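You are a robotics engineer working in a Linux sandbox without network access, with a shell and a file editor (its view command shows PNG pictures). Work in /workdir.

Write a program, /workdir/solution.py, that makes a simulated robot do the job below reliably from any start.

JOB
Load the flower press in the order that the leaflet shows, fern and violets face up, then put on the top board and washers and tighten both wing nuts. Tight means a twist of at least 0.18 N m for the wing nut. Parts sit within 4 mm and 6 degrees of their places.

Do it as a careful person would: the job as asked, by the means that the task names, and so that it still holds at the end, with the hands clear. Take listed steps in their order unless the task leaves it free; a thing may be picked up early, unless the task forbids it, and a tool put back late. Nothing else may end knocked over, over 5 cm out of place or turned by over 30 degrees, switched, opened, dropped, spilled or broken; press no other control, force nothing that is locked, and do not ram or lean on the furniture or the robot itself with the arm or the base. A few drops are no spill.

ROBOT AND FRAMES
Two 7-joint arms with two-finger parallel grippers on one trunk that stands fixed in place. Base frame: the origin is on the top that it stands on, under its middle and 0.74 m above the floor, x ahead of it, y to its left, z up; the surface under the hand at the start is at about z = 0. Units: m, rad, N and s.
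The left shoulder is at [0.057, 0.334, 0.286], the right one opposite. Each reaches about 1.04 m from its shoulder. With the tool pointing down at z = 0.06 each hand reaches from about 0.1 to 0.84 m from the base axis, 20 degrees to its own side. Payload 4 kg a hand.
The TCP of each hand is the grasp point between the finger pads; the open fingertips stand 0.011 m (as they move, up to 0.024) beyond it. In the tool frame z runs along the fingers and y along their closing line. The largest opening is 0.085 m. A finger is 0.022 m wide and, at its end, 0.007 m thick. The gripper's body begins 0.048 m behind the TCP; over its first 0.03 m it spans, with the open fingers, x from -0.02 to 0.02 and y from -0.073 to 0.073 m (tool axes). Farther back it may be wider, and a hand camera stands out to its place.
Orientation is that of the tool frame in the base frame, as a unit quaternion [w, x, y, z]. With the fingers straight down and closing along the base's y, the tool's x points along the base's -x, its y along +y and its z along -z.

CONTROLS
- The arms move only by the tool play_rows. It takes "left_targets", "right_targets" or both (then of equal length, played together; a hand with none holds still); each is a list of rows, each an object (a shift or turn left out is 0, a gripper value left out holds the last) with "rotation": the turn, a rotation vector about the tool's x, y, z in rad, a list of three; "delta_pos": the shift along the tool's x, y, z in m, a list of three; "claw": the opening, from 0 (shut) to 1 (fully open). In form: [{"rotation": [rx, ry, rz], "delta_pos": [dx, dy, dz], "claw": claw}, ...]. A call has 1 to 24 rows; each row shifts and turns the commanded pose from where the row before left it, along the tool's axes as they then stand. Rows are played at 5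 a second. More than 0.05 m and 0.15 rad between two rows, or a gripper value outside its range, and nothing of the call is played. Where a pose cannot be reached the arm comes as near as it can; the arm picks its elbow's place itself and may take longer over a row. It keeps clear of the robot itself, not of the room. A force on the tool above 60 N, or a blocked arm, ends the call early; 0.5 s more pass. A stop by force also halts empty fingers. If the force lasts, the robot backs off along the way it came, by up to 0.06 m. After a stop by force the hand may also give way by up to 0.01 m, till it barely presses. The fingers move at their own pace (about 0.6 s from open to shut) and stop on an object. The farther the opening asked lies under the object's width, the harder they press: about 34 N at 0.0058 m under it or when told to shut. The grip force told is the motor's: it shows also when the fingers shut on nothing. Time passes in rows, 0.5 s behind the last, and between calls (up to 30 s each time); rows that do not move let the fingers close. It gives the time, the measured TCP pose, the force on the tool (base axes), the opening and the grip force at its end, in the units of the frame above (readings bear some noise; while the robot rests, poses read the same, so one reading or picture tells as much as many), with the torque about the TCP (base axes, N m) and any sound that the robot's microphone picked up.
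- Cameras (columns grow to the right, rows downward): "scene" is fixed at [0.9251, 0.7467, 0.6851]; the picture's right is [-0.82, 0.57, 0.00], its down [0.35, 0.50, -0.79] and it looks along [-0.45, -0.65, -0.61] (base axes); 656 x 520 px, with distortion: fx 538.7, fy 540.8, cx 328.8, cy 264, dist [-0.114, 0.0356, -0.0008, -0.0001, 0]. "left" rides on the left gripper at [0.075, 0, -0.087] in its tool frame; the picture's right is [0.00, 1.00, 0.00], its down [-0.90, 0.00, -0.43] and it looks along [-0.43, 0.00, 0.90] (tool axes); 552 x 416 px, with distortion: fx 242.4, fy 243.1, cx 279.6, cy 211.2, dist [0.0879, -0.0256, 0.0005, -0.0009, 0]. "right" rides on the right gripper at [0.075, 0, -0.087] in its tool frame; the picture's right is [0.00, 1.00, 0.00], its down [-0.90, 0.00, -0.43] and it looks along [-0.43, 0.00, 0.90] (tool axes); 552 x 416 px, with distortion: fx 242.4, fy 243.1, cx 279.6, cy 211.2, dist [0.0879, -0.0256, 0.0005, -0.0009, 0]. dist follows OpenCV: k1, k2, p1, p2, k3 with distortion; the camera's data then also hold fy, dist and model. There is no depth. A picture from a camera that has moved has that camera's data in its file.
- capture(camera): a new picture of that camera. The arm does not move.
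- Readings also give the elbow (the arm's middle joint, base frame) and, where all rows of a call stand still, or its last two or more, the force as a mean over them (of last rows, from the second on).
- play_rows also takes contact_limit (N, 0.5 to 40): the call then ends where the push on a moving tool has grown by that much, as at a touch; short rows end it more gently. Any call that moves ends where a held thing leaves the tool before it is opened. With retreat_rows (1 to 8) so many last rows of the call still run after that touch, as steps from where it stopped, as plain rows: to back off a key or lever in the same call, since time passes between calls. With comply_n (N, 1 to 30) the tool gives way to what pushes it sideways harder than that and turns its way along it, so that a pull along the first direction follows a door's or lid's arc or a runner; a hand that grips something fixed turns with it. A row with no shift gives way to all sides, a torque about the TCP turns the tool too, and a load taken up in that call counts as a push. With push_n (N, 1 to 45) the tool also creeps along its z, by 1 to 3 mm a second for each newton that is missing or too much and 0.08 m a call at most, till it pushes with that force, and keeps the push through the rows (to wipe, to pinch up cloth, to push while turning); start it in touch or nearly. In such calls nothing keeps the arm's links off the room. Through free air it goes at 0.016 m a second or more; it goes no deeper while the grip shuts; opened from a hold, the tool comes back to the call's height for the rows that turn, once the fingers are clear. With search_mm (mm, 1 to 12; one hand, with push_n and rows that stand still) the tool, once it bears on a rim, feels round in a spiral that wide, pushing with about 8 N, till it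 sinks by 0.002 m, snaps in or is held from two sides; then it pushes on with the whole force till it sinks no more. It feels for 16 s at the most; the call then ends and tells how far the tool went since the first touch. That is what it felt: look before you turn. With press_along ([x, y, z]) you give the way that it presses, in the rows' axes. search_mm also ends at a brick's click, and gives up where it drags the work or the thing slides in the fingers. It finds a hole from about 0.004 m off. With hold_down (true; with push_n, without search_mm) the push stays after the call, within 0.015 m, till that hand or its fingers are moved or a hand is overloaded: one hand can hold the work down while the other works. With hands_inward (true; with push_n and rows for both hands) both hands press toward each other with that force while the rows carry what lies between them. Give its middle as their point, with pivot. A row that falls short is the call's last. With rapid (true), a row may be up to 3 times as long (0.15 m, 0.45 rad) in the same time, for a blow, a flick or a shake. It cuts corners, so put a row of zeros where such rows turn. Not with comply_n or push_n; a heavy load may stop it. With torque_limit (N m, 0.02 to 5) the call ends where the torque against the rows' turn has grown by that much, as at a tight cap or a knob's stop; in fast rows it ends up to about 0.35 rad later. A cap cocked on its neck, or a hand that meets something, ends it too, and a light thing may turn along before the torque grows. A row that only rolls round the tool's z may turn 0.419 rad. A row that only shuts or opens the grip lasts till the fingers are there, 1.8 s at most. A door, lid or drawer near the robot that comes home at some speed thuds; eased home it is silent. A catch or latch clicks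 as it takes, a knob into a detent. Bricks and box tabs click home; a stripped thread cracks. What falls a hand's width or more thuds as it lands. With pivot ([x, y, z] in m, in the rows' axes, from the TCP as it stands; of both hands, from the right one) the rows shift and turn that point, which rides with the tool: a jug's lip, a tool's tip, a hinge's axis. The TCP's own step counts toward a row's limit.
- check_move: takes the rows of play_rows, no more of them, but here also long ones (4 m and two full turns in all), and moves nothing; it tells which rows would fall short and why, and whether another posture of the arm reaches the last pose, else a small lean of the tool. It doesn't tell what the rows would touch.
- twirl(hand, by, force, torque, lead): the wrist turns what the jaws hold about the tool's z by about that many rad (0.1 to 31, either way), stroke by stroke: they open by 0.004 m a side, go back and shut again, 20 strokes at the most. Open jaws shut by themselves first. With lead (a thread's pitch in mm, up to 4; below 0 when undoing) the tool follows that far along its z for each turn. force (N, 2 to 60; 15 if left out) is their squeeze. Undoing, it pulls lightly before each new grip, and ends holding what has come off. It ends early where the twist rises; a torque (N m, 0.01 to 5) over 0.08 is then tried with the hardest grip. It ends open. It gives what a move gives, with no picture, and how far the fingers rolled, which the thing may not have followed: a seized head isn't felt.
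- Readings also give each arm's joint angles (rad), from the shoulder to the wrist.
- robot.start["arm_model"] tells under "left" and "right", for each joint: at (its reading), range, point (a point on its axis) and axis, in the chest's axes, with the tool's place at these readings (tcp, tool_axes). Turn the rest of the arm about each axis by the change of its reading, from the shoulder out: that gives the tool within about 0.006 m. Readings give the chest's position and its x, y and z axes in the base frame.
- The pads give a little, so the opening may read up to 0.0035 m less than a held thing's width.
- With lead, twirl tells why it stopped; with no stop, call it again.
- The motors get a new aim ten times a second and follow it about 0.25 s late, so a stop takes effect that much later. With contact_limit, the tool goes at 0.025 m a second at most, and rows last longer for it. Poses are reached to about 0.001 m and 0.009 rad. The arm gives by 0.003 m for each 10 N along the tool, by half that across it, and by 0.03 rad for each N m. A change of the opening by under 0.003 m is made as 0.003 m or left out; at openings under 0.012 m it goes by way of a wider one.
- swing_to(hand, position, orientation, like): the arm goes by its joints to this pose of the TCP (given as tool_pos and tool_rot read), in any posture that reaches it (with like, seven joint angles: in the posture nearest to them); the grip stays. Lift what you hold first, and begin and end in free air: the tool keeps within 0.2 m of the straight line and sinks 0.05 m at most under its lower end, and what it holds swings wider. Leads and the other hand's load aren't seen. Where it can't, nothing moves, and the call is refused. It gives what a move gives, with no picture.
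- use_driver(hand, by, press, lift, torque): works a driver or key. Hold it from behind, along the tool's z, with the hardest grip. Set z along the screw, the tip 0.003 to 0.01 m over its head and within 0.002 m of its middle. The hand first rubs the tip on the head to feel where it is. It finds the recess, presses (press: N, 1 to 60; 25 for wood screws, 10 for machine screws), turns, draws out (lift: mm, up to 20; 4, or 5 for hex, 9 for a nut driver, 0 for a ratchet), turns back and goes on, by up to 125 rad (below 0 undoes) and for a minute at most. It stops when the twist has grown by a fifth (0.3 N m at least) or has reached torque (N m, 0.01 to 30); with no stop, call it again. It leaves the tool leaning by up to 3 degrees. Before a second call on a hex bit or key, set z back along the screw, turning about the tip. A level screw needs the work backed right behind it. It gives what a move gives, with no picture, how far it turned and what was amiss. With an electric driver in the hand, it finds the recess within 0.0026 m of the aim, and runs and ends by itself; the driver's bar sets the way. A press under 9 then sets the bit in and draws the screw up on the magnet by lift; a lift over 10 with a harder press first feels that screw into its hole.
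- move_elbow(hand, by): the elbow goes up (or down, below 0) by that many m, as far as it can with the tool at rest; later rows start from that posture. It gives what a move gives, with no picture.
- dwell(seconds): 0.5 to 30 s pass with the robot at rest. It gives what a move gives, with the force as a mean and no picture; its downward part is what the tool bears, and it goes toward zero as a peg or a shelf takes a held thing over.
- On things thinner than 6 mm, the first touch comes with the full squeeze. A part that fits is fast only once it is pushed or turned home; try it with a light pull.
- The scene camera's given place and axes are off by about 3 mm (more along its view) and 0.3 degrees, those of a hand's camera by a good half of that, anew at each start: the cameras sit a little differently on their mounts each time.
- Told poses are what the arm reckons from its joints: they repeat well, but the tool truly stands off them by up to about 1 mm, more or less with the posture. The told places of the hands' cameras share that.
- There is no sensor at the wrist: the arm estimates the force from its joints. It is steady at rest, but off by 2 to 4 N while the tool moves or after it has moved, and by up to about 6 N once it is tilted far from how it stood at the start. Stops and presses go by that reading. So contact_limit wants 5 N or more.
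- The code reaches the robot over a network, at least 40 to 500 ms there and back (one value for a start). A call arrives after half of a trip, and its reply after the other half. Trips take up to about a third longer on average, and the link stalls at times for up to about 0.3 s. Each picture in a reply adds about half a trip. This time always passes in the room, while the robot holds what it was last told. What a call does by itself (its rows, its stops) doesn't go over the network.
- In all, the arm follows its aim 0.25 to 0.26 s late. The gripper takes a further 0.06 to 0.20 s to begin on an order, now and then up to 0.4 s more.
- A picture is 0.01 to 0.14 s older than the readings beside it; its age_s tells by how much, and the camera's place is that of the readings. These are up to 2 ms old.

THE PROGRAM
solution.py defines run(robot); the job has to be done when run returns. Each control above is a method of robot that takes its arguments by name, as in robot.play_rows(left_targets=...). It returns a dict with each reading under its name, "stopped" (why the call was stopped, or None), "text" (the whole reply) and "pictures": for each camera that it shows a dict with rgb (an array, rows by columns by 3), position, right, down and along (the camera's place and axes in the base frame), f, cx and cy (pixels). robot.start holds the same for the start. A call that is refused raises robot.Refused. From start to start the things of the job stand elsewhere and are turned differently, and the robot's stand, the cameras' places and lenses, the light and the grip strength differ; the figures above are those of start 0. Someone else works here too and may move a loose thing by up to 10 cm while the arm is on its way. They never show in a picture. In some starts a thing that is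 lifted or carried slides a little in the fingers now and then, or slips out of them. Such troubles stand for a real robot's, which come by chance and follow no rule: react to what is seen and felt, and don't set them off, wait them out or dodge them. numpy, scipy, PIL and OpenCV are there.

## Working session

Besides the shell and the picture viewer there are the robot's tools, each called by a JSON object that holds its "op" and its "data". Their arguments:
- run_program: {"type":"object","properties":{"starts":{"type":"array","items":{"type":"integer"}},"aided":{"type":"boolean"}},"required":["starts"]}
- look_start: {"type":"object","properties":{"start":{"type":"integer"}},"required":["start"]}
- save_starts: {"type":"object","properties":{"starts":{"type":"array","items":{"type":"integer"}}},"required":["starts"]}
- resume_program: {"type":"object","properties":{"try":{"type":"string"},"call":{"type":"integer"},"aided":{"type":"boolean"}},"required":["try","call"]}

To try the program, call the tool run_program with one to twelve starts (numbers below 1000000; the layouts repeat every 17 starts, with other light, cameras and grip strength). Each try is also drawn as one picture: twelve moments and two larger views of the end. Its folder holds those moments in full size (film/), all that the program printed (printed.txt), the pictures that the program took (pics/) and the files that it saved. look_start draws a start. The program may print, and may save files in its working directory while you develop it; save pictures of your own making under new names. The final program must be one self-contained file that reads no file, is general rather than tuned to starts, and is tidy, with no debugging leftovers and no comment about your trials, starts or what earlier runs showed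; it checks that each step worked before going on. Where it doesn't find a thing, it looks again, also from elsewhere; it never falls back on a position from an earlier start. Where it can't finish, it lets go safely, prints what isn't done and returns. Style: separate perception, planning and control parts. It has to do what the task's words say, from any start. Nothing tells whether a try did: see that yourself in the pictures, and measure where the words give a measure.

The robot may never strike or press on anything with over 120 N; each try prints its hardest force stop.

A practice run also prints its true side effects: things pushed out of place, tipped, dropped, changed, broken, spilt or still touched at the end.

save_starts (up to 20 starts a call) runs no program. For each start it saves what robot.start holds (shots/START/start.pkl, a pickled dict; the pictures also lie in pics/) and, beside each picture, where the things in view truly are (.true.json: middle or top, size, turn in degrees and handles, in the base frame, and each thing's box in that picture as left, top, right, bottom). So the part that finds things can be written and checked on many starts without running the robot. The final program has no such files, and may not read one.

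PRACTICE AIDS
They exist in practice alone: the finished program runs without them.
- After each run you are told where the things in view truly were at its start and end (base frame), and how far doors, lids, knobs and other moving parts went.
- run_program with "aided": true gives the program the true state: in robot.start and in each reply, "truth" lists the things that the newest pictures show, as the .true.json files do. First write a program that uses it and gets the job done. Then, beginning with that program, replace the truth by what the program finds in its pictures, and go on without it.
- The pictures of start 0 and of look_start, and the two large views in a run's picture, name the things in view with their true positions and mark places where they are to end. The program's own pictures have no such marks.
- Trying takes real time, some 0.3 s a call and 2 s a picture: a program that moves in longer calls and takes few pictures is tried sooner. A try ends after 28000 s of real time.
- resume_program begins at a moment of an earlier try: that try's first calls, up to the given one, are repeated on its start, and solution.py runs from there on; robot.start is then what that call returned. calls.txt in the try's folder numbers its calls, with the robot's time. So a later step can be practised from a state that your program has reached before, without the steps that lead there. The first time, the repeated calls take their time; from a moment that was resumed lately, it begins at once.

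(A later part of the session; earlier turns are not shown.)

```bash
cd /workdir && cut -c1-260 runs/029_start1/trace.txt | grep -n "" | sed -n '/put_on_stud washer/,$p' | tail -75
```

```text
205: 391.4 w  659 brass_spots V55 0.0120 -> (<wing nut [ 490.8 -415.9    3.5] y0.0 t0.0 r0 s1.00>) 
206: 393.2 w  663 measure_brass right <wing nut [ 490.2 -416.5    3.5] y0.0 t0.0 r0 s1.00> [ 490.2 -416.5   92. ][180.   0.   0.] -> <wing nut [ 489.7 -415.8    6. ] y-3.8 t0.0 r0 s0.80> 
207: 397.2 w  667 begin  -> Opt(right [ 485.1 -485.6  104.4][-93.8   0.    0. ] c0) 
208: 397.2 w  668 brass_spots V57 0.0145 -> (<wing nut [ 490.2 -415.8    6. ] y0.0 t0.0 r0 s1.00>) 
209: 398.9 w  671 measure_brass right <wing nut [ 489.7 -415.8    6. ] y-3.8 t0.0 r0 s0.80> [ 489.7 -415.8   99.4][-93.8   0.    0. ] -> <wing nut [ 490.1 -415.8    6. ] y-3.3 t0.0 r0 s0.81> 
210: 402.0 w  675 settle right [ 490.1 -415.8   56.4][-93.3   0.    0. ] -> None err [0.4 0.1 0.1][-0.1  0.  -0.2]
211: 403.7 w  677 lower right [ 490.1 -415.8   34.4][-93.3   0.    0. ] -> 0.0002 err [0.1 0.  0.2][-0.1  0.  -0.2] F[-0.4, 1.2, -0.6]
212: 407.1 w  683 shut right 0.0360 -> None gap 0.036 F 22.8 [ 490.3 -415.8   34.6][-93.4   0.   -0.2]
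213: 407.1 w  683 close_on right Grasp([ 490.1 -415.8   34.4][-93.3   0.    0. ] feel=False c0) -> None gap 0.036 F 22.8 J [-0.3  0.7 -0.1  1.9  0.1  0.6  1.6]
214: 407.1 w  683 hold right <wing nut [ 490.1 -415.8    6. ] y-3.3 t0.0 r0 s0.81> 0.0145 -> None <wing nut [-0.  -0.  28.6] y89.9 t179.8 r0 s0.81>
215: 408.5 w  685 lift  -> None <wing nut [-0.  -0.  28.6] y89.9 t179.8 r0 s0.81>
216: 411.1 w  691 begin  -> Opt(right [451.5 -18.  115. ][-90.2   0.    0. ] c0) 
217: 411.1 w  692 watch_held right -> (V59,0.0003) <wing nut [-0.3 -0.2 28.4] y89.9 t179.3 r0 s0.96> p0.0
218: 411.1 w  692 measure_press V59 -> True <press base [450.6 -17.9  20. ] y90.0 t0.0 r0 s1.00>
219: 412.9 w  696 watch_held right -> (V60,0.0001) <wing nut [-0.4 -0.2 28.3] y89.9 t179.5 r0 s0.95> p0.0
220: 412.9 w  696 pinpoint_stud V60 0 True -> <washer [451.6 -89.3  48.2] y90.0 t0.0 r0 s0.79> <press base [451.7 -17.3  20. ] y90.0 t0.0 r0 s1.00>
221: 414.2 w  698 watch_held right -> (V61,0.0003) <wing nut [-0.2 -0.1 28.5] y89.9 t178.9 r0 s0.90> p0.0
222: 415.4 w  700 settle right [451.6 -89.2  97.5][-90.2   0.   -0.2] -> None err [-0.2  0.3 -0.9][ 0.2 -0.1 -0.1]
223: 417.2 w  705 lower right [451.6 -89.2  83.5][-90.2   0.   -0.2] -> 0.0074 err [-0.4  0.1  7.4][ 0.2 -0.1 -0.1] F[-1.4, 2.3, -1.1]
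224: 418.5 w  710 lower right [451.6 -89.2  83.5][-90.2   0.   -0.2] -> 0.0066 err [ 0.1 -0.1  6.6][ 0.2 -0.1 -0.1] F[0.0, 1.3, -1.0]
225: 418.5 w  710 watch_held right -> (V62,0.0011) <wing nut [-1.1 -0.1 27.8] y89.9 t178.9 r0 s0.77> p0.0
226: 418.5 w  710 stud_in_bore V62 <wing nut [452.  -89.7  62.7] y0.1 t1.1 r0 s0.77> -> False 
227: 418.5 w  710 has_gone_on right 0.0066 -> False 
228: 418.5 w  710 note_miss right -> None <wing nut [-0.4 -0.1 26.8] y89.9 t178.9 r0 s0.77>
229: 420.7 w  715 watch_held right -> (V63,0.0003) <wing nut [-0.1 -0.1 27. ] y89.9 t178.8 r0 s0.83> p0.0
230: 422.0 w  717 settle right [451.6 -89.2  96. ][-90.2   0.   -0.2] -> None err [-0.1  0.3 -0.4][-0.2  0.1  0.1]
231: 423.7 w  723 lower right [451.6 -89.2  82. ][-90.2   0.   -0.2] -> 0.0019 err [-1.3 -0.1  1.9][-0.2  0.1 -0.1] F[-2.8, -0.7, 5.0]
232: 423.7 w  726 watch_held right -> (V64,0.0002) <wing nut [-0.1 -0.2 27. ] y89.9 t178.7 r0 s0.80> p0.0
233: 423.7 w  726 has_gone_on right 0.0019 -> True 
234: 427.6 w  739 seen_on_stud (V65) wing nut 0 -> <wing nut [450.5 -89.6  56.7] y179.3 t0.0 r0 s0.68> 
235: 427.6 w  739 put_on_stud False wing nut -> None ======
236: 427.6 w  739 @call 329 put_on_stud wing nut
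237: 435.2 w  747 begin  -> Opt(left [334.4 512.4  97. ][105.   0.   0.] c0) 
238: 435.2 w  749 brass_spots V66 0.0120 -> (<wing nut [348.8 442.9   3.5] y0.0 t0.0 r0 s1.00>) 
239: 436.9 w  752 measure_brass left <wing nut [352.6 444.8   3.5] y0.0 t0.0 r0 s0.99> [352.6 444.8  92. ][105.   0.   0.] -> <wing nut [354.2 435.8   7. ] y-144.4 t86.3 r4 s0.92> 
240: 442.1 w  759 begin  -> Opt(left [297.3 405.7 101.2][-144.6   -3.9    0. ] c0) 
241: 442.1 w  760 brass_spots V68 0.0075 -> (<wing nut [350.4 444.6  -1. ] y0.0 t0.0 r0 s0.99>) 
242: 444.0 w  765 measure_brass left <wing nut [354.2 435.8   7. ] y-144.4 t86.3 r4 s0.92> [353.9 446.   91.5][-144.6   -3.9    0. ] -> <wing nut [354.3 436.3   7.5] y-145.8 t93.2 r-0 s0.93> 
243: 447.6 w  769 settle left [351.8 444.9  48.5][-145.9   -8.2    0. ] -> None err [-0.4  0.2  0.1][ 0.1  0.  -0. ]
244: 449.2 w  771 lower left [351.8 444.9  26.5][-145.9   -8.2    0. ] -> -0.0000 err [-0.8  0.1 -0. ][ 0.1  0.  -0. ] F[0.7, -0.3, -0.2]
245: 452.4 w  777 shut left 0.0170 -> None gap 0.0172 F 18.6 [351.9 445.6  26.7][213.9  -8.3   0. ]
246: 452.4 w  777 close_on left Grasp([351.8 444.9  26.5][-145.9   -8.2    0. ] feel=False c16) -> None gap 0.0172 F 18.6 J [ 0.1  0.7  0.7  2.2 -0.8  0.7  0.6]
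247: 452.4 w  777 hold left <wing nut [354.3 436.3   7.5] y-145.8 t93.2 r-0 s0.93> 0.0085 -> None <wing nut [-0.4  8.5 19.9] y180.0 t90.0 r9 s0.93>
248: 453.9 w  781 lift  -> None <wing nut [-0.4  8.5 19.9] y180.0 t90.0 r9 s0.93>
249: 461.3 w  803 begin  -> Opt(left [ 396.6 -122.1  110.2][ 6.1 -6.2 44.5] c16) 
250: 465.1 w  812 begin  -> Opt(right [ 400.  -200.2  158.8][ 90.  -45.8   0. ] c0) 
251: 465.1 w  814 watch_held left -> (V70,0.0004) <wing nut [-0.6  8.8 19.7] y-180.0 t90.0 r9 s0.90> p-163.5
252: 467.1 w  818 settle right [ 399.  -174.5  133.5][ 90.2 -46.1   0.3] -> None err [-0.   0.3  0.6][-0.2  0.  -0.3]
253: 472.5 w  829 shut right 0.0360 -> None gap 0.036 F 22.2 [ 398.9 -149.7  110.2][-269.8  -46.4    0.5]
254: 472.5 w  829 take_over right [ 399.  -149.3  109.2][ 90.2 -46.1   0.3] 0.0360 -> None 
255: 472.5 w  829 hold right <wing nut [ 399.1 -128.8   89.5] y0.0 t46.1 r0 s0.90> 0.0145 -> None <wing nut [ 0.6  0.1 29.4] y-90.0 t179.8 r0 s0.90>
256: 475.7 w  835 hand_over left -> right 
257: 475.7 w  835 !! begin  NoWay no arm can get there
258: 475.7 w  835 !! put_on_stud False wing nut NoWay no arm can get there
259: 475.7 w  837 watch_held right -> (V71,0.0005) <wing nut [ 0.1 -0.1 29.1] y-90.0 t179.1 r0 s0.79> p-0.3
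260: 475.7 w  839 !! begin  NoWay no arm can get there
261: 475.7 w  839 !! put_aside right NoWay no arm can get there
262: 475.7 w  843 watch_held right -> (V72,0.0002) <wing nut [ 0.3  0.  29.2] y-90.0 t178.7 r0 s0.82> p-0.3
263: 475.7 w  845 !! begin  NoWay no arm can get there
264: 475.7 w  845 !! put_aside right NoWay no arm can get there
265: 475.7 w  848 watch_held right -> (V73,0.0002) <wing nut [ 0.3 -0.2 29.1] y-90.0 t178.4 r0 s0.80> p-0.3
266: 475.7 w  850 !! begin  NoWay no arm can get there
267: 475.7 w  850 !! put_aside right NoWay no arm can get there
268: 475.7 w  854 watch_held right -> (V74,0.0003) <wing nut [ 0.3  0.1 29.2] y-90.0 t178.2 r0 s0.82> p-0.3
269: 475.7 w  856 !! begin  NoWay no arm can get there
270: 475.7 w  856 !! put_aside right NoWay no arm can get there
271: 475.7 w  860 watch_held right -> (V75,0.0002) <wing nut [ 0.3 -0.1 29.2] y-90.0 t177.9 r0 s0.81> p-0.3
272: 475.7 w  862 !! begin  NoWay no arm can get there
273: 475.7 w  862 !! put_aside right NoWay no arm can get there
274: 475.7 w  866 watch_held right -> (V76,0.0001) <wing nut [ 0.2  0.  29.1] y-90.0 t177.8 r0 s0.82> p-0.3
275: 475.7 w  868 !! begin  NoWay no arm can get there
276: 475.7 w  868 !! put_aside right NoWay no arm can get there
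277: 475.7 w  871 watch_held right -> (V77,0.0002) <wing nut [ 0.2 -0.1 29.1] y-90.0 t177.6 r0 s0.81> p-0.3
278: 475.7 w  873 !! begin  NoWay no arm can get there
279: 475.7 w  873 !! put_aside right NoWay no arm can get there
```

```bash
cd /workdir && cut -c1-260 runs/029_start4/trace.txt | tail -32
```

```text
 385.1 w  752 lift  -> None <wing nut [ 0.  -8.5 19.5] y-0.0 t90.0 r-9 s0.89>
 392.8 w  775 begin  -> Opt(right [397.1 122.3 110. ][ -6.   -6.1 -44.5] c16) 
 395.8 w  782 begin  -> Opt(left [400.  200.2 158.8][-90.  -45.8   0. ] c0) 
 395.8 w  783 watch_held right -> (V64,0.0003) <wing nut [-0.  -8.8 19.4] y-0.0 t90.0 r-9 s0.88> p-138.6
 399.2 w  790 settle left [399.  174.1 135.2][-90.1 -45.6  -0.5] -> None err [-0.3  0.9  0. ][ 0.  -0.2 -0.3]
 404.7 w  801 shut left 0.0360 -> None gap 0.036 F 21.1 [399.1 149.8 111.1][270.  -45.8  -0.7]
 404.7 w  801 take_over left [399.2 149.1 110.7][-90.1 -45.6  -0.5] 0.0360 -> None 
 404.7 w  801 hold left <wing nut [399.4 128.8  90.8] y-179.7 t45.6 r-0 s0.88> 0.0145 -> None <wing nut [-0.1 -0.1 29.2] y-90.0 t179.5 r-0 s0.88>
 408.7 w  808 hand_over right -> left 
 408.7 w  808 !! begin  NoWay no arm can get there
 408.7 w  808 !! put_on_stud False wing nut NoWay no arm can get there
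 408.7 w  810 watch_held left -> (V65,0.0011) <wing nut [-1.  -0.5 28.7] y-90.0 t179.3 r-0 s0.90> p-0.2
 408.7 w  811 !! begin  NoWay no arm can get there
 408.7 w  811 !! put_aside left NoWay no arm can get there
 408.7 w  815 watch_held left -> (V66,0.0001) <wing nut [-1.  -0.6 28.7] y-90.0 t179.8 r-0 s0.90> p-0.2
 408.7 w  817 !! begin  NoWay no arm can get there
 408.7 w  817 !! put_aside left NoWay no arm can get there
 408.7 w  821 watch_held left -> (V67,0.0001) <wing nut [-0.9 -0.5 28.7] y-89.9 t180.0 r-0 s0.90> p-0.2
 408.7 w  822 !! begin  NoWay no arm can get there
 408.7 w  822 !! put_aside left NoWay no arm can get there
 408.7 w  826 watch_held left -> (V68,0.0002) <wing nut [-1.  -0.6 28.6] y-89.9 t180.0 r-0 s0.90> p-0.2
 408.7 w  828 !! begin  NoWay no arm can get there
 408.7 w  828 !! put_aside left NoWay no arm can get there
 408.7 w  831 watch_held left -> (V69,0.0002) <wing nut [-0.8 -0.5 28.8] y-89.9 t180.0 r-0 s0.90> p-0.2
 408.7 w  833 !! begin  NoWay no arm can get there
 408.7 w  833 !! put_aside left NoWay no arm can get there
 408.7 w  836 watch_held left -> (V70,0.0002) <wing nut [-1.  -0.4 28.7] y-89.9 t180.0 r-0 s0.90> p-0.2
 408.7 w  838 !! begin  NoWay no arm can get there
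 408.7 w  838 !! put_aside left NoWay no arm can get there
 408.7 w  842 watch_held left -> (V71,0.0001) <wing nut [-0.9 -0.5 28.7] y-89.9 t180.0 r-0 s0.91> p-0.2
 408.7 w  844 !! begin  NoWay no arm can get there
 408.7 w  844 !! put_aside left NoWay no arm can get there
```

```bash
cd /workdir && cut -c1-230 runs/029_start6/trace.txt | awk '/@call/{n++} n>=7' | head -90
```

```text
 214.0 w  344 @call 138 load_layer cover blotter
 217.8 w  348 begin  -> Opt(left [693.4  54.1 121. ][50.4  0.  -0. ] c112) 
 221.7 w  353 settle left [699.3  63.   58. ][50.4  0.  -0. ] -> None err [-0.4  0.1 -0.5][-0.1  0.3  0. ]
 223.3 w  355 lower left [699.3  63.   39. ][50.4  0.  -0. ] -> -0.0001 err [-0.6 -0.2 -0.1][-0.1  0.1 -0. ] F[0.8, 0.5, 0.7]
 226.0 w  361 lower left [699.3  63.   27. ][50.4  0.  -0. ] -> 0.0059 err [-0.3 -0.3  5.9][-0.1  0.1 -0. ] F[0.9, -0.1, 1.8]
 230.3 w  374 shut left 0.0500 -> None gap 0.0 F 22.6 [700.7  62.7  39.4][50.6 -0.1  0.2]
 233.8 w  379 !! close_on left Grasp([699.3  63.   36. ][50.4  0.  -0. ] feel=True c116) Trouble the fingers did not shut on it squarely
 233.8 w  379 !! lift  Trouble the fingers did not shut on it squarely
 233.8 w  379 !! load_layer False cover blotter Trouble the fingers did not shut on it squarely
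 237.9 w  384 begin  -> Opt(left [445.6  21.2 115. ][44.9  0.   0. ] c0) 
 237.9 w  385 measure_press V26 -> True <press base [445.7  21.2  20. ] y44.9 t0.0 r0 s1.00>
 237.9 w  385 note_stacked V26 cover blotter -> False 
 249.4 w  397 begin  -> Opt(left [706.1  36.8 181. ][185.   11.5   0. ] c0) 
 252.3 w  402 find_fallen (V28,V29) <leaflet [313.1 149.6   0. ] y46.2 t60.0 r0 s0.89> <cover blotter [740.  90.  10.] y50.0 t0.0 r0 s0.91> -> <cover blotter [748.2 100.5  15.8] y50.1 t0.0 r0 s1.00> 
 252.3 w  402 examine_layer <cover blotter [740.  90.  10.] y50.0 t0.0 r0 s0.91> -> <cover blotter [748.2 100.5  15.8] y50.1 t0.0 r0 s1.00> 
 252.3 w  403 !! begin  NoWay no arm can get there
 255.4 w  405 begin  -> Opt(left [670.4  62.7 288.8][180.   25.2   0. ] c3) 
 259.4 w  410 begin  -> Opt(left [490.7  -0.  287.4][180.   11.5   0. ] c2) 
 263.6 w  415 begin  -> Opt(left [685.6 295.1 288.8][240.   25.2   0. ] c3) 
 266.5 w  419 begin  -> Opt(left [470.3 355.2 287.4][240.   11.5   0. ] c2) 
 274.6 w  429 begin  -> Opt(right [ 671.2 -320.   288.8][180.   25.2   0. ] c3) 
 277.5 w  433 begin  -> Opt(right [ 490.7 -320.   287.4][180.   11.5   0. ] c2) 
 282.1 w  439 begin  -> Opt(right [235.2  20.3 287.4][210.   11.5   0. ] c2) 
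 287.1 w  445 begin  -> Opt(right [261.9 212.8 262.5][120.   -5.7   0. ] c8) 
 292.2 w  452 begin  -> Opt(right [ 185.6 -295.1  288.8][120.   25.2   0. ] c3) 
 292.2 w  453 !! load_layer True cover blotter Trouble the next part is nowhere to be seen or out of reach
 296.9 w  459 begin  -> Opt(right [445.6  21.2 115. ][224.9   0.    0. ] c0) 
 296.9 w  460 measure_press V39 -> True <press base [446.   20.2  20. ] y44.8 t0.0 r0 s1.00>
 296.9 w  460 note_stacked V39 cover blotter -> False 
 307.8 w  471 begin  -> Opt(left [706.1  36.8 181. ][185.   11.5   0. ] c0) 
 310.7 w  477 find_fallen (V41,V42) <leaflet [313.1 149.6   0. ] y46.2 t60.0 r0 s0.89> <cover blotter [740.  90.  10.] y50.0 t0.0 r0 s0.91> -> <cover blotter [748.3 100.4  15.7] y50.1 t0.0 r0 s1.00> 
 310.7 w  477 examine_layer <cover blotter [740.  90.  10.] y50.0 t0.0 r0 s0.91> -> <cover blotter [748.3 100.4  15.7] y50.1 t0.0 r0 s1.00> 
 310.7 w  477 !! begin  NoWay no arm can get there
 317.2 w  483 begin  -> Opt(left [ 199.1 -270.4  288.8][60.  25.2  0. ] c3) 
 321.5 w  489 begin  -> Opt(left [ 435.6 -295.1  288.8][120.   25.2   0. ] c3) 
 325.1 w  494 begin  -> Opt(left [220.3 -35.2 287.4][120.   11.5   0. ] c2) 
 328.2 w  498 begin  -> Opt(left [425.1  14.4 288.8][150.   25.2   0. ] c3) 
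 337.1 w  509 begin  -> Opt(right [ 675.1 -334.4  288.8][210.   25.2   0. ] c3) 
 340.4 w  513 begin  -> Opt(right [685.6 -24.9 288.8][240.   25.2   0. ] c3) 
 349.2 w  524 begin  -> Opt(left [200.  443.8 262.5][270.   -5.7   0. ] c8) 
 352.8 w  529 begin  -> Opt(left [450.  360.7 287.4][270.   11.5   0. ] c2) 
 355.9 w  534 begin  -> Opt(left [685.6 295.1 288.8][240.   25.2   0. ] c3) 
 355.9 w  535 !! load_layer True cover blotter Trouble the next part is nowhere to be seen or out of reach
 359.5 w  539 begin  -> Opt(left [445.6  21.2 115. ][224.9   0.    0. ] c0) 
 359.5 w  539 measure_press V52 -> True <press base [445.8  21.7  20. ] y44.9 t0.0 r0 s1.00>
 359.5 w  540 note_stacked V52 cover blotter -> False 
 370.5 w  553 begin  -> Opt(left [706.1  36.8 181. ][185.   11.5   0. ] c0) 
 372.8 w  558 find_fallen (V54,V55) <leaflet [313.1 149.6   0. ] y46.2 t60.0 r0 s0.89> <cover blotter [740.  90.  10.] y50.0 t0.0 r0 s0.91> -> <cover blotter [748.1 100.5  15.7] y50.1 t0.0 r0 s1.00> 
 372.8 w  558 examine_layer <cover blotter [740.  90.  10.] y50.0 t0.0 r0 s0.91> -> <cover blotter [748.1 100.5  15.7] y50.1 t0.0 r0 s1.00> 
 372.8 w  558 !! begin  NoWay no arm can get there
 376.4 w  561 begin  -> Opt(left [661.  280.4 288.8][210.   25.2   0. ] c3) 
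 379.4 w  565 begin  -> Opt(left [485.2 340.3 287.4][210.   11.5   0. ] c2) 
 383.8 w  570 begin  -> Opt(left [675.1  14.4 288.8][150.   25.2   0. ] c3) 
 387.5 w  575 begin  -> Opt(left [485.2 -20.3 287.4][150.   11.5   0. ] c2) 
 392.6 w  580 begin  -> Opt(left [200.  360.7 287.4][270.   11.5   0. ] c2) 
 396.5 w  585 begin  -> Opt(left [220.3  35.2 287.4][240.   11.5   0. ] c2) 
 405.6 w  596 begin  -> Opt(right [ 675.1 -334.4  288.8][210.   25.2   0. ] c3) 
 409.3 w  601 begin  -> Opt(right [ 485.2 -299.7  287.4][210.   11.5   0. ] c2) 
 412.4 w  606 begin  -> Opt(right [ 240.7 -320.   287.4][180.   11.5   0. ] c2) 
 412.4 w  607 !! load_layer True cover blotter Trouble the next part is nowhere to be seen or out of reach
 417.0 w  612 begin  -> Opt(right [445.6  21.2 115. ][224.9   0.    0. ] c0) 
 417.0 w  613 measure_press V65 -> True <press base [445.8  20.   20. ] y44.9 t0.0 r0 s1.00>
 417.0 w  613 note_stacked V65 cover blotter -> False 
 427.9 w  627 begin  -> Opt(left [706.1  36.8 181. ][185.   11.5   0. ] c0) 
 429.9 w  632 find_fallen (V67,V68) <leaflet [313.1 149.6   0. ] y46.2 t60.0 r0 s0.89> <cover blotter [740.  90.  10.] y50.0 t0.0 r0 s0.91> -> <cover blotter [748.3 100.4  15.5] y50.1 t0.0 r0 s1.00> 
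 429.9 w  632 examine_layer <cover blotter [740.  90.  10.] y50.0 t0.0 r0 s0.91> -> <cover blotter [748.3 100.4  15.5] y50.1 t0.0 r0 s1.00> 
 429.9 w  632 !! begin  NoWay no arm can get there
 435.8 w  639 begin  -> Opt(left [ 254.7 -295.4  288.8][60.  25.2  0. ] c3) 
 440.0 w  644 begin  -> Opt(left [ 435.6 -295.1  288.8][120.   25.2   0. ] c3) 
 444.3 w  651 begin  -> Opt(left [220.3 -35.2 287.4][120.   11.5   0. ] c2) 
 447.9 w  656 begin  -> Opt(left [425.1  14.4 288.8][150.   25.2   0. ] c3) 
 457.6 w  669 begin  -> Opt(right [ 675.1 -334.4  288.8][210.   25.2   0. ] c3) 
 461.6 w  675 begin  -> Opt(right [685.6 -24.9 288.8][240.   25.2   0. ] c3) 
 470.7 w  687 begin  -> Opt(left [200.  360.7 287.4][270.   11.5   0. ] c2) 
 474.8 w  693 begin  -> Opt(left [429.7 355.2 287.4][300.   11.5   0. ] c2) 
 478.2 w  698 begin  -> Opt(left [685.6 295.1 288.8][240.   25.2   0. ] c3) 
 478.2 w  699 !! load_layer True cover blotter Trouble the next part is nowhere to be seen or out of reach
 482.7 w  704 begin  -> Opt(left [445.6  21.2 115. ][224.9   0.    0. ] c0) 
 482.7 w  705 measure_press V78 -> True <press base [445.7  21.4  20. ] y44.9 t0.0 r0 s1.00>
 482.7 w  705 note_stacked V78 cover blotter -> False 
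 494.3 w  719 begin  -> Opt(left [706.1  36.8 181. ][185.   11.5   0. ] c0) 
 497.3 w  725 find_fallen (V80,V81) <leaflet [313.1 149.6   0. ] y46.2 t60.0 r0 s0.89> <cover blotter [740.  90.  10.] y50.0 t0.0 r0 s0.91> -> <cover blotter [748.4 100.4  15.8] y50.0 t0.0 r0 s1.00> 
 497.3 w  725 examine_layer <cover blotter [740.  90.  10.] y50.0 t0.0 r0 s0.91> -> <cover blotter [748.4 100.4  15.8] y50.0 t0.0 r0 s1.00> 
 497.3 w  725 !! begin  NoWay no arm can get there
 500.9 w  729 begin  -> Opt(left [660.6 280.7 288.8][210.   25.2   0. ] c3) 
 503.8 w  734 begin  -> Opt(left [485.2 340.3 287.4][210.   11.5   0. ] c2) 
 508.3 w  740 begin  -> Opt(left [675.1  14.4 288.8][150.   25.2   0. ] c3) 
 511.1 w  745 begin  -> Opt(left [616.1  21.8 181. ][185.   11.5   0. ] c0) 
 514.0 w  751 find_fallen (V85,V86) <leaflet [313.1 149.6   0. ] y46.2 t60.0 r0 s0.89> <cover blotter [650.  75.  10.] y140.0 t0.0 r0 s0.46> -> <cover blotter [748.9 100.7  17.7] y50.0 t4.1 r0 s1.00> 
 514.0 w  751 examine_layer <cover blotter [650.  75.  10.] y140.0 t0.0 r0 s0.46> -> <cover blotter [748.9 100.7  17.7] y50.0 t4.1 r0 s1.00> 
```

View /workdir/runs/029_start6/film.png

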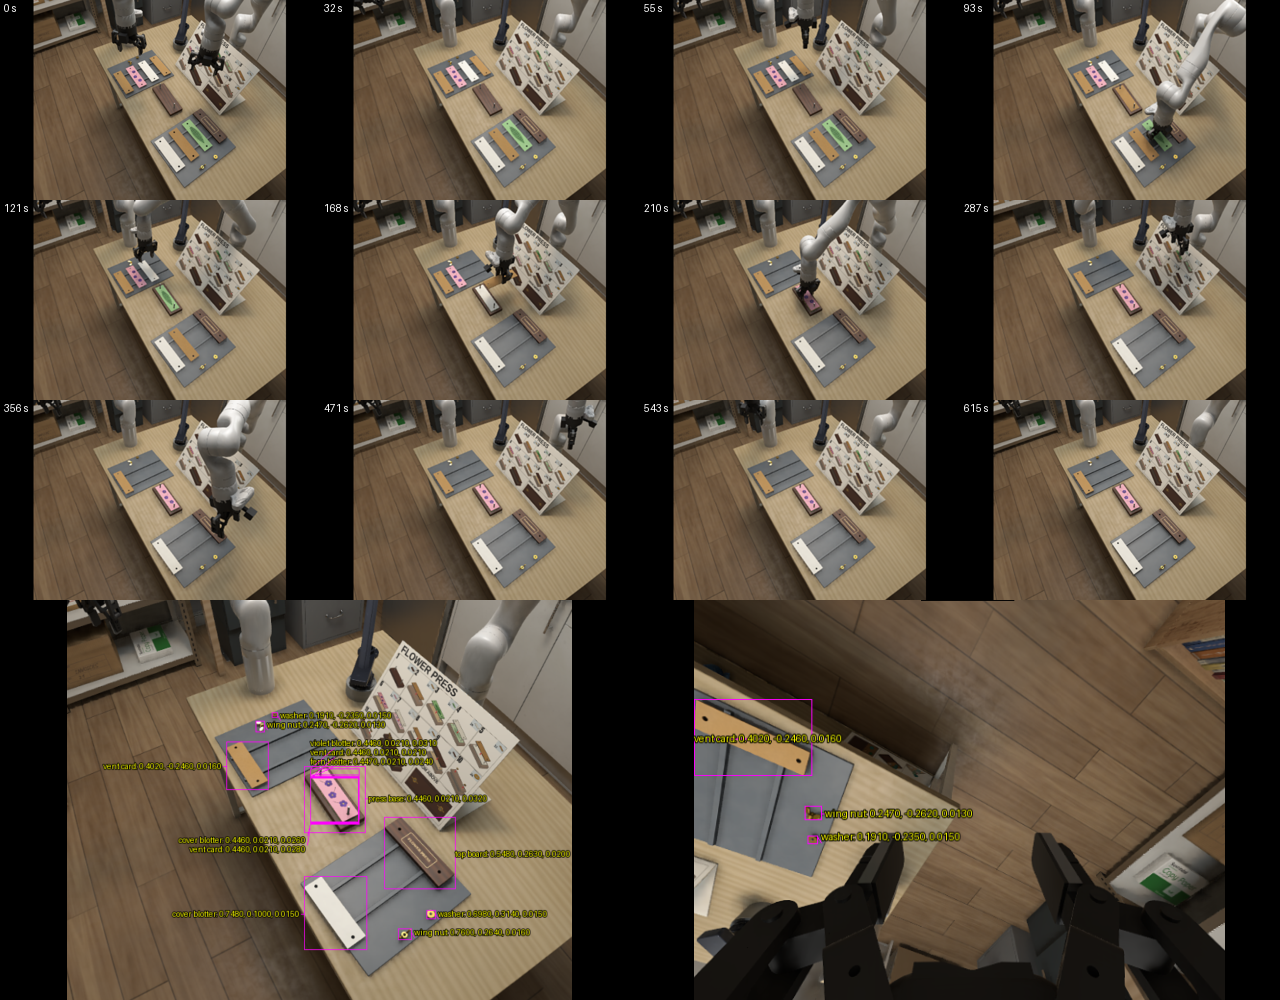

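```bash
cd /workdir && cut -c1-215 runs/029_start7/trace.txt | awk '/@call/{n++} n>=4' | grep -v "settle\|has_gone_on" | head -150
```

```text
 115.6 w  170 @call 69 load_layer cover blotter
 118.8 w  173 begin  -> Opt(left [ 263.4 -134.3  115.5][47.4  0.  -0. ] c0) 
 123.4 w  179 lower left [ 256.2 -131.9   30.2][46.8  0.  -0. ] -> -0.0003 err [-0.2  0.1 -0.3][ 0.2  0.1 -0. ] F[0.5, -0.8, 1.4]
 126.5 w  186 shut left 0.0500 -> None gap 0.05 F 35.4 [ 256.3 -132.    30.4][46.9  0.1 -0. ]
 126.5 w  186 close_on left Grasp([ 256.2 -131.9   30.2][46.8  0.  -0. ] feel=False c0) -> None gap 0.05 F 35.4 J [ 0.9  0.8 -0.4  1.6  0.4  0.7  0.8]
 126.5 w  186 hold left <cover blotter [ 256.2 -131.9   15.7] y46.8 t0.0 r0 s1.00> 0.0000 -> None <cover blotter [-0.   0.  14.7] y-179.8 t179.9 r-0 s1.00>
 128.1 w  189 lift  -> None <cover blotter [-0.   0.  14.7] y-179.8 t179.9 r-0 s1.00>
 131.4 w  196 begin  -> Opt(left [392.6  75.9 150. ][134.6   0.    0. ] c0) 
 131.4 w  197 !! watch_held left BadGrip the cover blotter does not sit in the fingers as it should
 131.4 w  197 !! load_layer False cover blotter BadGrip the cover blotter does not sit in the fingers as it should
 131.4 w  198 !! watch_held left BadGrip the cover blotter does not sit in the fingers as it should
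 131.4 w  200     stop stopped in row 1 (left hand): the held thing left the tool; the commanded pose is now the measured one
 133.4 w  200 !! begin  Trouble the cover blotter slipped out of the left hand
 133.4 w  200 !! put_aside left Trouble the cover blotter slipped out of the left hand
 138.9 w  206 begin  -> Opt(left [445.3  22.4 115. ][44.6  0.   0. ] c0) 
 138.9 w  207 measure_press V16 -> True <press base [445.4  22.4  20. ] y44.6 t0.0 r0 s0.88>
 138.9 w  207 note_stacked V16 cover blotter -> False 
 151.4 w  221 begin  -> Opt(left [403.2 127.5 181. ][390.   11.5   0. ] c0) 
 153.5 w  225 find_fallen (V18,V19) <leaflet [332.  169.2   0. ] y40.3 t60.0 r0 s0.89> <cover blotter [395.  65.  10.] y120.0 t0.0 r0 s0.77> -> <cover blotter [391.2  77.1  16.7] y132.7 t10.1 r-10 s1.00> 
 153.5 w  225 examine_layer <cover blotter [395.  65.  10.] y120.0 t0.0 r0 s0.77> -> <cover blotter [391.2  77.1  16.7] y132.7 t10.1 r-10 s1.00> 
 165.6 w  238 begin  -> Opt(right [389.6  79.1 116. ][132.7  10.1  -0.8] c0) 
 172.9 w  246 lower right [389.7  80.1  32. ][132.9  10.1  -0.9] -> 0.0001 err [-0.5 -0.5  0.1][-0.3 -0.1 -0.1] F[-1.1, 0.1, 2.0]
 176.5 w  257 shut right 0.0500 -> None gap 0.05 F 34.1 [389.2  79.9  32.2][-227.3    9.9   -0.9]
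 176.5 w  257 close_on right Grasp([389.7  80.1  32. ][132.9  10.1  -0.9] feel=False c0) -> None gap 0.05 F 34.1 J [ 0.8  0.9 -0.3  1.5  0.5  0.9 -2.2]
 176.5 w  257 hold right <cover blotter [391.3  78.1  17.7] y132.9 t10.1 r-10 s1.00> 0.0000 -> None <cover blotter [ 0.2  0.  14.7] y179.8 t179.8 r0 s1.00>
 178.7 w  263 lift  -> None <cover blotter [ 0.2  0.  14.7] y179.8 t179.8 r0 s1.00>
 180.2 w  267 begin  -> Opt(right [392.6  75.9 150. ][134.6   0.    0. ] c0) 
 180.2 w  268 watch_held right -> (V21,0.0008) <cover blotter [ 0.7 -0.2 15. ] y179.8 t180.0 r0 s1.00> p-0.3
 180.2 w  268 measure_press V21 -> True <press base [445.4  23.7  20. ] y44.9 t0.0 r0 s1.00>
 185.1 w  280 watch_held right -> (V22,0.0004) <cover blotter [ 0.6 -0.3 14.8] y179.9 t180.0 r0 s1.00> p-0.4
 190.3 w  290 lower right [445.2  23.1  46. ][-135.2   -0.4   -0.1] -> 0.0006 err [-0.2 -0.7  0.6][-0.1  0.3  0. ] F[-2.8, -0.3, 0.9]
 194.1 w  296 measure_press V23 -> True <press base [445.1  23.4  20. ] y44.8 t0.0 r0 s1.00>
 194.1 w  296 note_stacked V23 cover blotter -> True 
 194.1 w  296 load_layer True cover blotter -> None ======
 194.1 w  296 @call 124 load_layer vent card
 197.2 w  300 begin  -> Opt(right [ 381.8 -247.   115.5][-132.8    0.    -0. ] c0) 
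 202.5 w  306 lower right [ 375.2 -242.7   30.4][-133.1    0.    -0. ] -> 0.0011 err [ 0.1 -0.7  1.1][-0.1 -0.2  0.1] F[-0.8, -1.0, 0.3]
 205.7 w  313 shut right 0.0500 -> None gap 0.05 F 35.2 [ 375.  -243.5   31.7][-133.1    0.    -0.3]
 205.7 w  313 close_on right Grasp([ 375.2 -242.7   30.4][-133.1    0.    -0. ] feel=False c0) -> None gap 0.05 F 35.2 J [-0.2  0.7 -0.7  2.2  0.9  0.5 -0.4]
 205.7 w  313 hold right <vent card [ 375.2 -242.7   16.9] y46.9 t0.0 r0 s1.00> 0.0000 -> None <vent card [ 0.7  0.  14.8] y0.0 t179.7 r0 s1.00>
 207.1 w  316 lift  -> None <vent card [ 0.7  0.  14.8] y0.0 t179.7 r0 s1.00>
 210.7 w  323 begin  -> Opt(right [392.2  76.7 150. ][134.8   0.    0. ] c0) 
 210.7 w  324 watch_held right -> (V25,0.0011) <vent card [ 0.4 -0.1 14. ] y-0.0 t179.7 r-0 s0.67> p-0.2
 210.7 w  324 measure_press V25 -> True <press base [445.3  23.8  20. ] y44.8 t0.0 r0 s1.00>
 215.7 w  335 watch_held right -> (V26,0.0010) <vent card [ 0.6 -0.1 14.2] y-0.2 t179.1 r0 s0.97> p0.3
 221.5 w  348 lower right [444.8  23.3  48.5][-135.4    0.3   -0.1] -> -0.0001 err [ 0.8  0.1 -0.1][ 0.1  0.2 -0.2] F[-1.5, -1.1, 0.4]
 225.9 w  354 measure_press V27 -> True <press base [445.1  23.3  20. ] y44.8 t0.0 r0 s1.00>
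 225.9 w  354 note_stacked V27 vent card -> True 
 225.9 w  354 load_layer False vent card -> None ======
 225.9 w  354 @call 147 load_layer violet blotter
 228.7 w  357 begin  -> Opt(right [ 343.6 -168.2  115.5][-132.7    0.    -0. ] c15) 
 235.4 w  367 lower right [ 335.5 -164.9   30.7][-133.    0.   -0.] -> 0.0003 err [-0.4  0.1  0.3][0.1 0.  0. ] F[-0.7, -1.5, 4.1]
 239.4 w  377 shut right 0.0500 -> None gap 0.0 F 26.1 [ 337.  -163.1   38.7][-132.7    0.3    0. ]
 243.0 w  384 !! close_on right Grasp([ 335.5 -164.9   30.7][-133.    0.   -0.] feel=False c15) Trouble the fingers did not shut on it squarely
 243.0 w  384 !! lift  Trouble the fingers did not shut on it squarely
 243.0 w  384 !! load_layer False violet blotter Trouble the fingers did not shut on it squarely
 246.9 w  388 begin  -> Opt(right [445.1  23.3 115. ][224.8   0.    0. ] c0) 
 246.9 w  389 measure_press V29 -> True <press base [445.1  23.7  20. ] y44.8 t0.0 r0 s1.00>
 246.9 w  389 note_stacked V29 violet blotter -> False 
 257.4 w  400 begin  -> Opt(right [ 253.5 -198.6  181. ][140.   11.5   0. ] c0) 
 260.2 w  405 find_fallen (V31,V32) <leaflet [332.  169.2   0. ] y40.3 t60.0 r0 s0.89> <violet blotter [ 315. -185.   10.] y50.0 t0.0 r0 s0.94> -> <violet blotter [ 312.8 -183.1   16.4] y47.2 t0.0 r0 s1.00> 
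 260.2 w  405 examine_layer <violet blotter [ 315. -185.   10.] y50.0 t0.0 r0 s0.94> -> <violet blotter [ 312.8 -183.1   16.4] y47.2 t0.0 r0 s1.00> 
 265.0 w  410 begin  -> Opt(right [ 333.2 -161.1  115.9][-132.8    0.    -0. ] c15) 
 272.3 w  419 lower right [ 332.9 -162.    30.5][-132.8    0.    -0. ] -> 0.0005 err [-0.   0.1  0.5][0.2 0.  0. ] F[-0.8, -0.5, 2.9]
 276.2 w  430 shut right 0.0500 -> None gap 0.0 F 26.0 [ 333.4 -160.3   39.4][-132.5    0.1   -0. ]
 280.1 w  435 !! close_on right Grasp([ 332.9 -162.    30.5][-132.8    0.    -0. ] feel=False c15) Trouble the fingers did not shut on it squarely
 280.1 w  435 !! lift  Trouble the fingers did not shut on it squarely
 280.1 w  435 !! load_layer True violet blotter Trouble the fingers did not shut on it squarely
 284.1 w  440 begin  -> Opt(right [445.1  23.3 115. ][224.8   0.    0. ] c0) 
 284.1 w  441 measure_press V34 -> True <press base [445.2  23.5  20. ] y44.8 t0.0 r0 s1.00>
 284.1 w  441 note_stacked V34 violet blotter -> False 
 296.1 w  454 begin  -> Opt(right [ 387.5 -186.8  181. ][315.   11.5   0. ] c0) 
 298.2 w  460 find_fallen (V36,V37) <leaflet [332.  169.2   0. ] y40.3 t60.0 r0 s0.89> <violet blotter [ 325. -195.   10.] y45.0 t0.0 r0 s0.94> -> <violet blotter [ 323.8 -192.9   16.3] y46.1 t0.0 r0 s1.00> 
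 298.2 w  460 examine_layer <violet blotter [ 325. -195.   10.] y45.0 t0.0 r0 s0.94> -> <violet blotter [ 323.8 -192.9   16.3] y46.1 t0.0 r0 s1.00> 
 303.2 w  464 begin  -> Opt(right [ 344.6 -171.3  115.8][-133.9    0.    -0. ] c15) 
 309.7 w  472 lower right [ 344.6 -171.2   30.5][-133.9    0.    -0. ] -> -0.0003 err [ 0.1 -0.6 -0.3][ 0.1  0.  -0.3] F[-0.7, -2.6, 0.4]
 313.5 w  479 shut right 0.0500 -> None gap 0.05 F 34.7 [ 344.5 -170.8   30.7][-133.8   -0.2    0.1]
 313.5 w  479 close_on right Grasp([ 344.6 -171.2   30.5][-133.9    0.    -0. ] feel=False c15) -> None gap 0.05 F 34.7 J [-2.1 -0.7 -2.3  2.2 -1.   0.6  1.3]
 313.5 w  479 hold right <violet blotter [ 323.8 -192.8   16. ] y46.1 t0.0 r0 s1.00> 0.0000 -> None <violet blotter [-30.2   0.   14.9] y0.1 t179.8 r-0 s1.00>
 314.9 w  482 lift  -> None <violet blotter [-30.2   0.   14.9] y0.1 t179.8 r-0 s1.00>
 318.4 w  489 begin  -> Opt(right [498.1 -29.9 150. ][-45.2   0.    0. ] c0) 
 318.4 w  491 watch_held right -> (V39,0.0007) <violet blotter [-30.1  -0.   14.9] y-0.3 t179.1 r-0 s1.00> p-0.1
 318.4 w  491 measure_press V39 -> True <press base [445.2  23.2  20. ] y44.8 t0.0 r0 s1.00>
 323.5 w  503 watch_held right -> (V40,0.0008) <violet blotter [-30.4   0.1  15.3] y-0.4 t179.4 r-0 s0.96> p-0.2
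 328.1 w  512 lower right [466.9  44.6  51.8][-135.6   -0.2   -0.1] -> -0.0011 err [ 0.5  0.3 -1.1][0.1 0.1 0.2] F[0.0, 0.1, 0.9]
 331.7 w  518 measure_press V41 -> False <press base [445.2  23.2  20. ] y44.8 t0.0 r0 s1.00>
 331.7 w  518 note_stacked V41 violet blotter -> False 
 331.7 w  518 !! load_layer True violet blotter Trouble the violet blotter does not lie flat on the stack
 334.3 w  520 begin  -> Opt(right [445.2  23.2 115. ][224.8   0.    0. ] c0) 
 334.3 w  521 measure_press V42 -> True <press base [445.1  23.1  20. ] y44.9 t0.0 r0 s1.00>
 334.3 w  522 note_stacked V42 violet blotter -> True 
 334.3 w  522 load_layer True violet blotter -> None ======
 334.3 w  522 @call 224 load_layer cover blotter
 344.0 w  533 begin  -> Opt(left [698.2  66.1 115.5][46.3  0.  -0. ] c15) 
 351.3 w  542 lower left [701.9  76.8  30.6][45.9  0.  -0. ] -> -0.0004 err [ 0.2 -0.3 -0.4][-0.1 -0.2  0.2] F[-0.8, -1.3, 0.6]
 354.5 w  549 shut left 0.0500 -> None gap 0.05 F 35.2 [702.1  76.6  30.4][45.8 -0.2  0.2]
 354.5 w  549 close_on left Grasp([701.9  76.8  30.6][45.9  0.  -0. ] feel=False c8) -> None gap 0.05 F 35.2 J [ 0.3  1.2 -0.3  0.7  0.3  1.3  1.9]
 354.5 w  549 hold left <cover blotter [712.3  87.6  16.1] y45.9 t0.0 r0 s1.00> 0.0000 -> None <cover blotter [-15.    0.   14.3] y179.9 t179.7 r0 s1.00>
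 355.9 w  552 lift  -> None <cover blotter [-15.    0.   14.3] y179.9 t179.7 r0 s1.00>
 359.5 w  560 begin  -> Opt(left [392.1  76.3 150. ][134.9   0.    0. ] c0) 
 359.5 w  561 watch_held left -> (V44,0.0011) <cover blotter [-15.5  -0.   14.5] y-179.9 t179.5 r-0 s0.96> p0.3
 359.5 w  561 measure_press V44 -> True <press base [445.   22.4  20. ] y44.7 t0.0 r0 s1.00>
 364.4 w  572 watch_held left -> (V45,0.0017) <cover blotter [-14.2   0.   14.8] y-179.9 t179.7 r0 s0.83> p-0.3
 369.9 w  581 lower left [434.9  12.4  53.3][44.7 -0.3  0.2] -> 0.0002 err [ 0.6 -0.2  0.2][-0.1  0.1 -0.1] F[-0.8, -1.0, 0.3]
 373.4 w  586 measure_press V46 -> True <press base [445.3  22.3  20. ] y44.6 t0.0 r0 s1.00>
 373.4 w  586 note_stacked V46 cover blotter -> True 
 373.4 w  586 load_layer False cover blotter -> None ======
 373.4 w  586 @call 251 load_layer vent card
 376.3 w  589 begin  -> Opt(left [658.2 145.3 115.5][46.2  0.  -0. ] c0) 
 380.9 w  595 lower left [653.1 144.7  30.3][45.8  0.  -0. ] -> -0.0001 err [-0.2 -0.4 -0.1][0.2 0.  0. ] F[0.5, -0.8, 1.8]
 384.1 w  602 shut left 0.0500 -> None gap 0.05 F 35.2 [653.  144.3  30.6][46.  0. -0.]
 384.1 w  602 close_on left Grasp([653.1 144.7  30.3][45.8  0.  -0. ] feel=False c0) -> None gap 0.05 F 35.2 J [ 0.2  1.  -0.3  1.1  0.3  1.   1.8]
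 384.1 w  602 hold left <vent card [653.1 144.7  16.8] y45.8 t0.0 r0 s1.00> 0.0000 -> None <vent card [-0.4  0.  13.8] y-179.8 t180.0 r0 s1.00>
 385.5 w  606 lift  -> None <vent card [-0.4  0.  13.8] y-179.8 t180.0 r0 s1.00>
 389.0 w  615 begin  -> Opt(left [392.6  75.8 150. ][134.6   0.    0. ] c0) 
 389.0 w  616 watch_held left -> (V48,0.0011) <vent card [-0.1 -0.  12.8] y-179.8 t180.0 r0 s0.97> p-0.0
 389.0 w  616 measure_press V48 -> True <press base [445.4  22.5  20. ] y44.8 t0.0 r0 s1.00>
 394.1 w  629 watch_held left -> (V49,0.0015) <vent card [-0.2  0.1 13.4] y-179.7 t179.3 r-1 s0.94> p0.5
 398.3 w  639 lower left [445.5  22.4  55.9][45.   0.5  0.1] -> 0.0005 err [-0.5 -0.3  0.5][ 0.1  0.  -0.2] F[0.7, -1.1, 0.5]
 401.9 w  646 measure_press V50 -> True <press base [445.3  22.5  20. ] y44.6 t0.0 r0 s1.00>
 401.9 w  646 note_stacked V50 vent card -> True 
 401.9 w  646 load_layer False vent card -> None ======
 401.9 w  646 @call 273 load_layer top board
 404.8 w  650 begin  -> Opt(left [536.6 253.5 114.6][46.4  0.  -0. ] c0) 
 411.5 w  658 lower left [526.9 249.7  30.9][46.  0. -0.] -> -0.0008 err [-0.5  0.4 -0.8][ 0.1  0.1 -0. ] F[-0.2, -0.5, 1.1]
 414.7 w  665 shut left 0.0540 -> None gap 0.054 F 34.9 [526.7 249.9  31.3][46.2 -0.3 -0.2]
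 414.7 w  665 close_on left Grasp([526.9 249.7  30.9][46.  0. -0.] feel=False c0) -> None gap 0.054 F 34.9 J [-0.   0.8 -0.3  1.7  0.4  0.7  1.9]
 414.7 w  665 hold left <top board [535.2 258.4  27.3] y46.0 t0.0 r0 s0.91> 0.0000 -> None <top board [-12.    0.    4.1] y-179.8 t179.6 r0 s0.91>
 416.1 w  668 lift  -> None <top board [-12.    0.    4.1] y-179.8 t179.6 r0 s0.91>
 416.1 w  676     stop stopped in row 11 (left hand): the held thing left the tool; the commanded pose is now the measured one
 419.1 w  676 !! begin  Trouble the top board slipped out of the left hand
 419.1 w  676 !! load_layer False top board Trouble the top board slipped out of the left hand
 424.6 w  684 begin  -> Opt(left [445.3  22.5 115. ][44.6  0.   0. ] c0) 
 424.6 w  685 measure_press V52 -> True <press base [447.6  24.9  20. ] y44.7 t0.0 r0 s0.88>
 424.6 w  685 note_stacked V52 top board -> False 
 437.1 w  701 begin  -> Opt(left [423.2 177.5 181. ][390.   11.5   0. ] c0) 
 439.2 w  706 find_fallen (V54,V55) <leaflet [332.  169.2   0. ] y40.3 t60.0 r0 s0.89> <top board [415. 115.  10.] y75.0 t0.0 r0 s0.69> -> <top board [438.  113.7  37.2] y94.5 t14.7 r-11 s0.93> 
 439.2 w  706 examine_layer <top board [415. 115.  10.] y75.0 t0.0 r0 s0.69> -> <top board [438.  113.7  37.2] y94.5 t14.7 r-11 s0.93> 
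 450.9 w  719 begin  -> Opt(right [436.4 126.  123.3][-85.5 -11.1  -9.6] c0) 
 453.8 w  724 begin  -> Opt(right [525.  -28.4 181. ][270.   11.5   0. ] c0) 
 455.9 w  729 find_fallen (V57,V58) <leaflet [332.  169.2   0. ] y40.3 t60.0 r0 s0.89> <top board [475.  10.  10.] y45.0 t0.0 r0 s0.67> -> None 
 455.9 w  729 !! examine_layer <top board [475.  10.  10.] y45.0 t0.0 r0 s0.67> NotThere no top board lies where one was expected
 460.5 w  734 begin  -> Opt(right [496.5 222.4 216. ][265.   11.5   0. ] c0) 
 463.5 w  741 find_fallen (V59,V60) <leaflet [332.  169.2   0. ] y40.3 t60.0 r0 s0.89> <top board [450. 265.  45.] y40.0 t0.0 r0 s0.55> -> <top board [438.1 114.   36.6] y94.0 t13.9 r-9 s0.91> 
 463.5 w  741 examine_layer <top board [450. 265.  45.] y40.0 t0.0 r0 s0.55> -> <top board [438.1 114.   36.6] y94.0 t13.9 r-9 s0.91> 
 467.1 w  745 begin  -> Opt(right [436.6 126.3 123.1][-86.   -9.2 -10.5] c0) 
 472.5 w  752 lower right [436.3 125.9  40.8][-85.2  -9.4 -10.4] -> -0.0006 err [-0.1  0.2 -0.6][ 0.1 -0.1 -0.1] F[-1.1, -0.5, -0.4]
 476.1 w  790 shut right 0.0540 -> None gap 0.054 F 35.3 [435.9 126.2  41.3][-85.2  -9.5 -10.4]
 476.1 w  790 close_on right Grasp([436.3 125.9  40.8][-85.2  -9.4 -10.4] feel=False c0) -> None gap 0.054 F 35.3 J [-1.8 -1.1 -2.3  1.3 -0.6  1.1  1.1]
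 476.1 w  790 hold right <top board [438.  113.6  39.3] y94.8 t13.9 r-9 s0.56> 0.0000 -> None <top board [-12.2   0.    4.2] y0.1 t179.9 r-0 s0.56>
```

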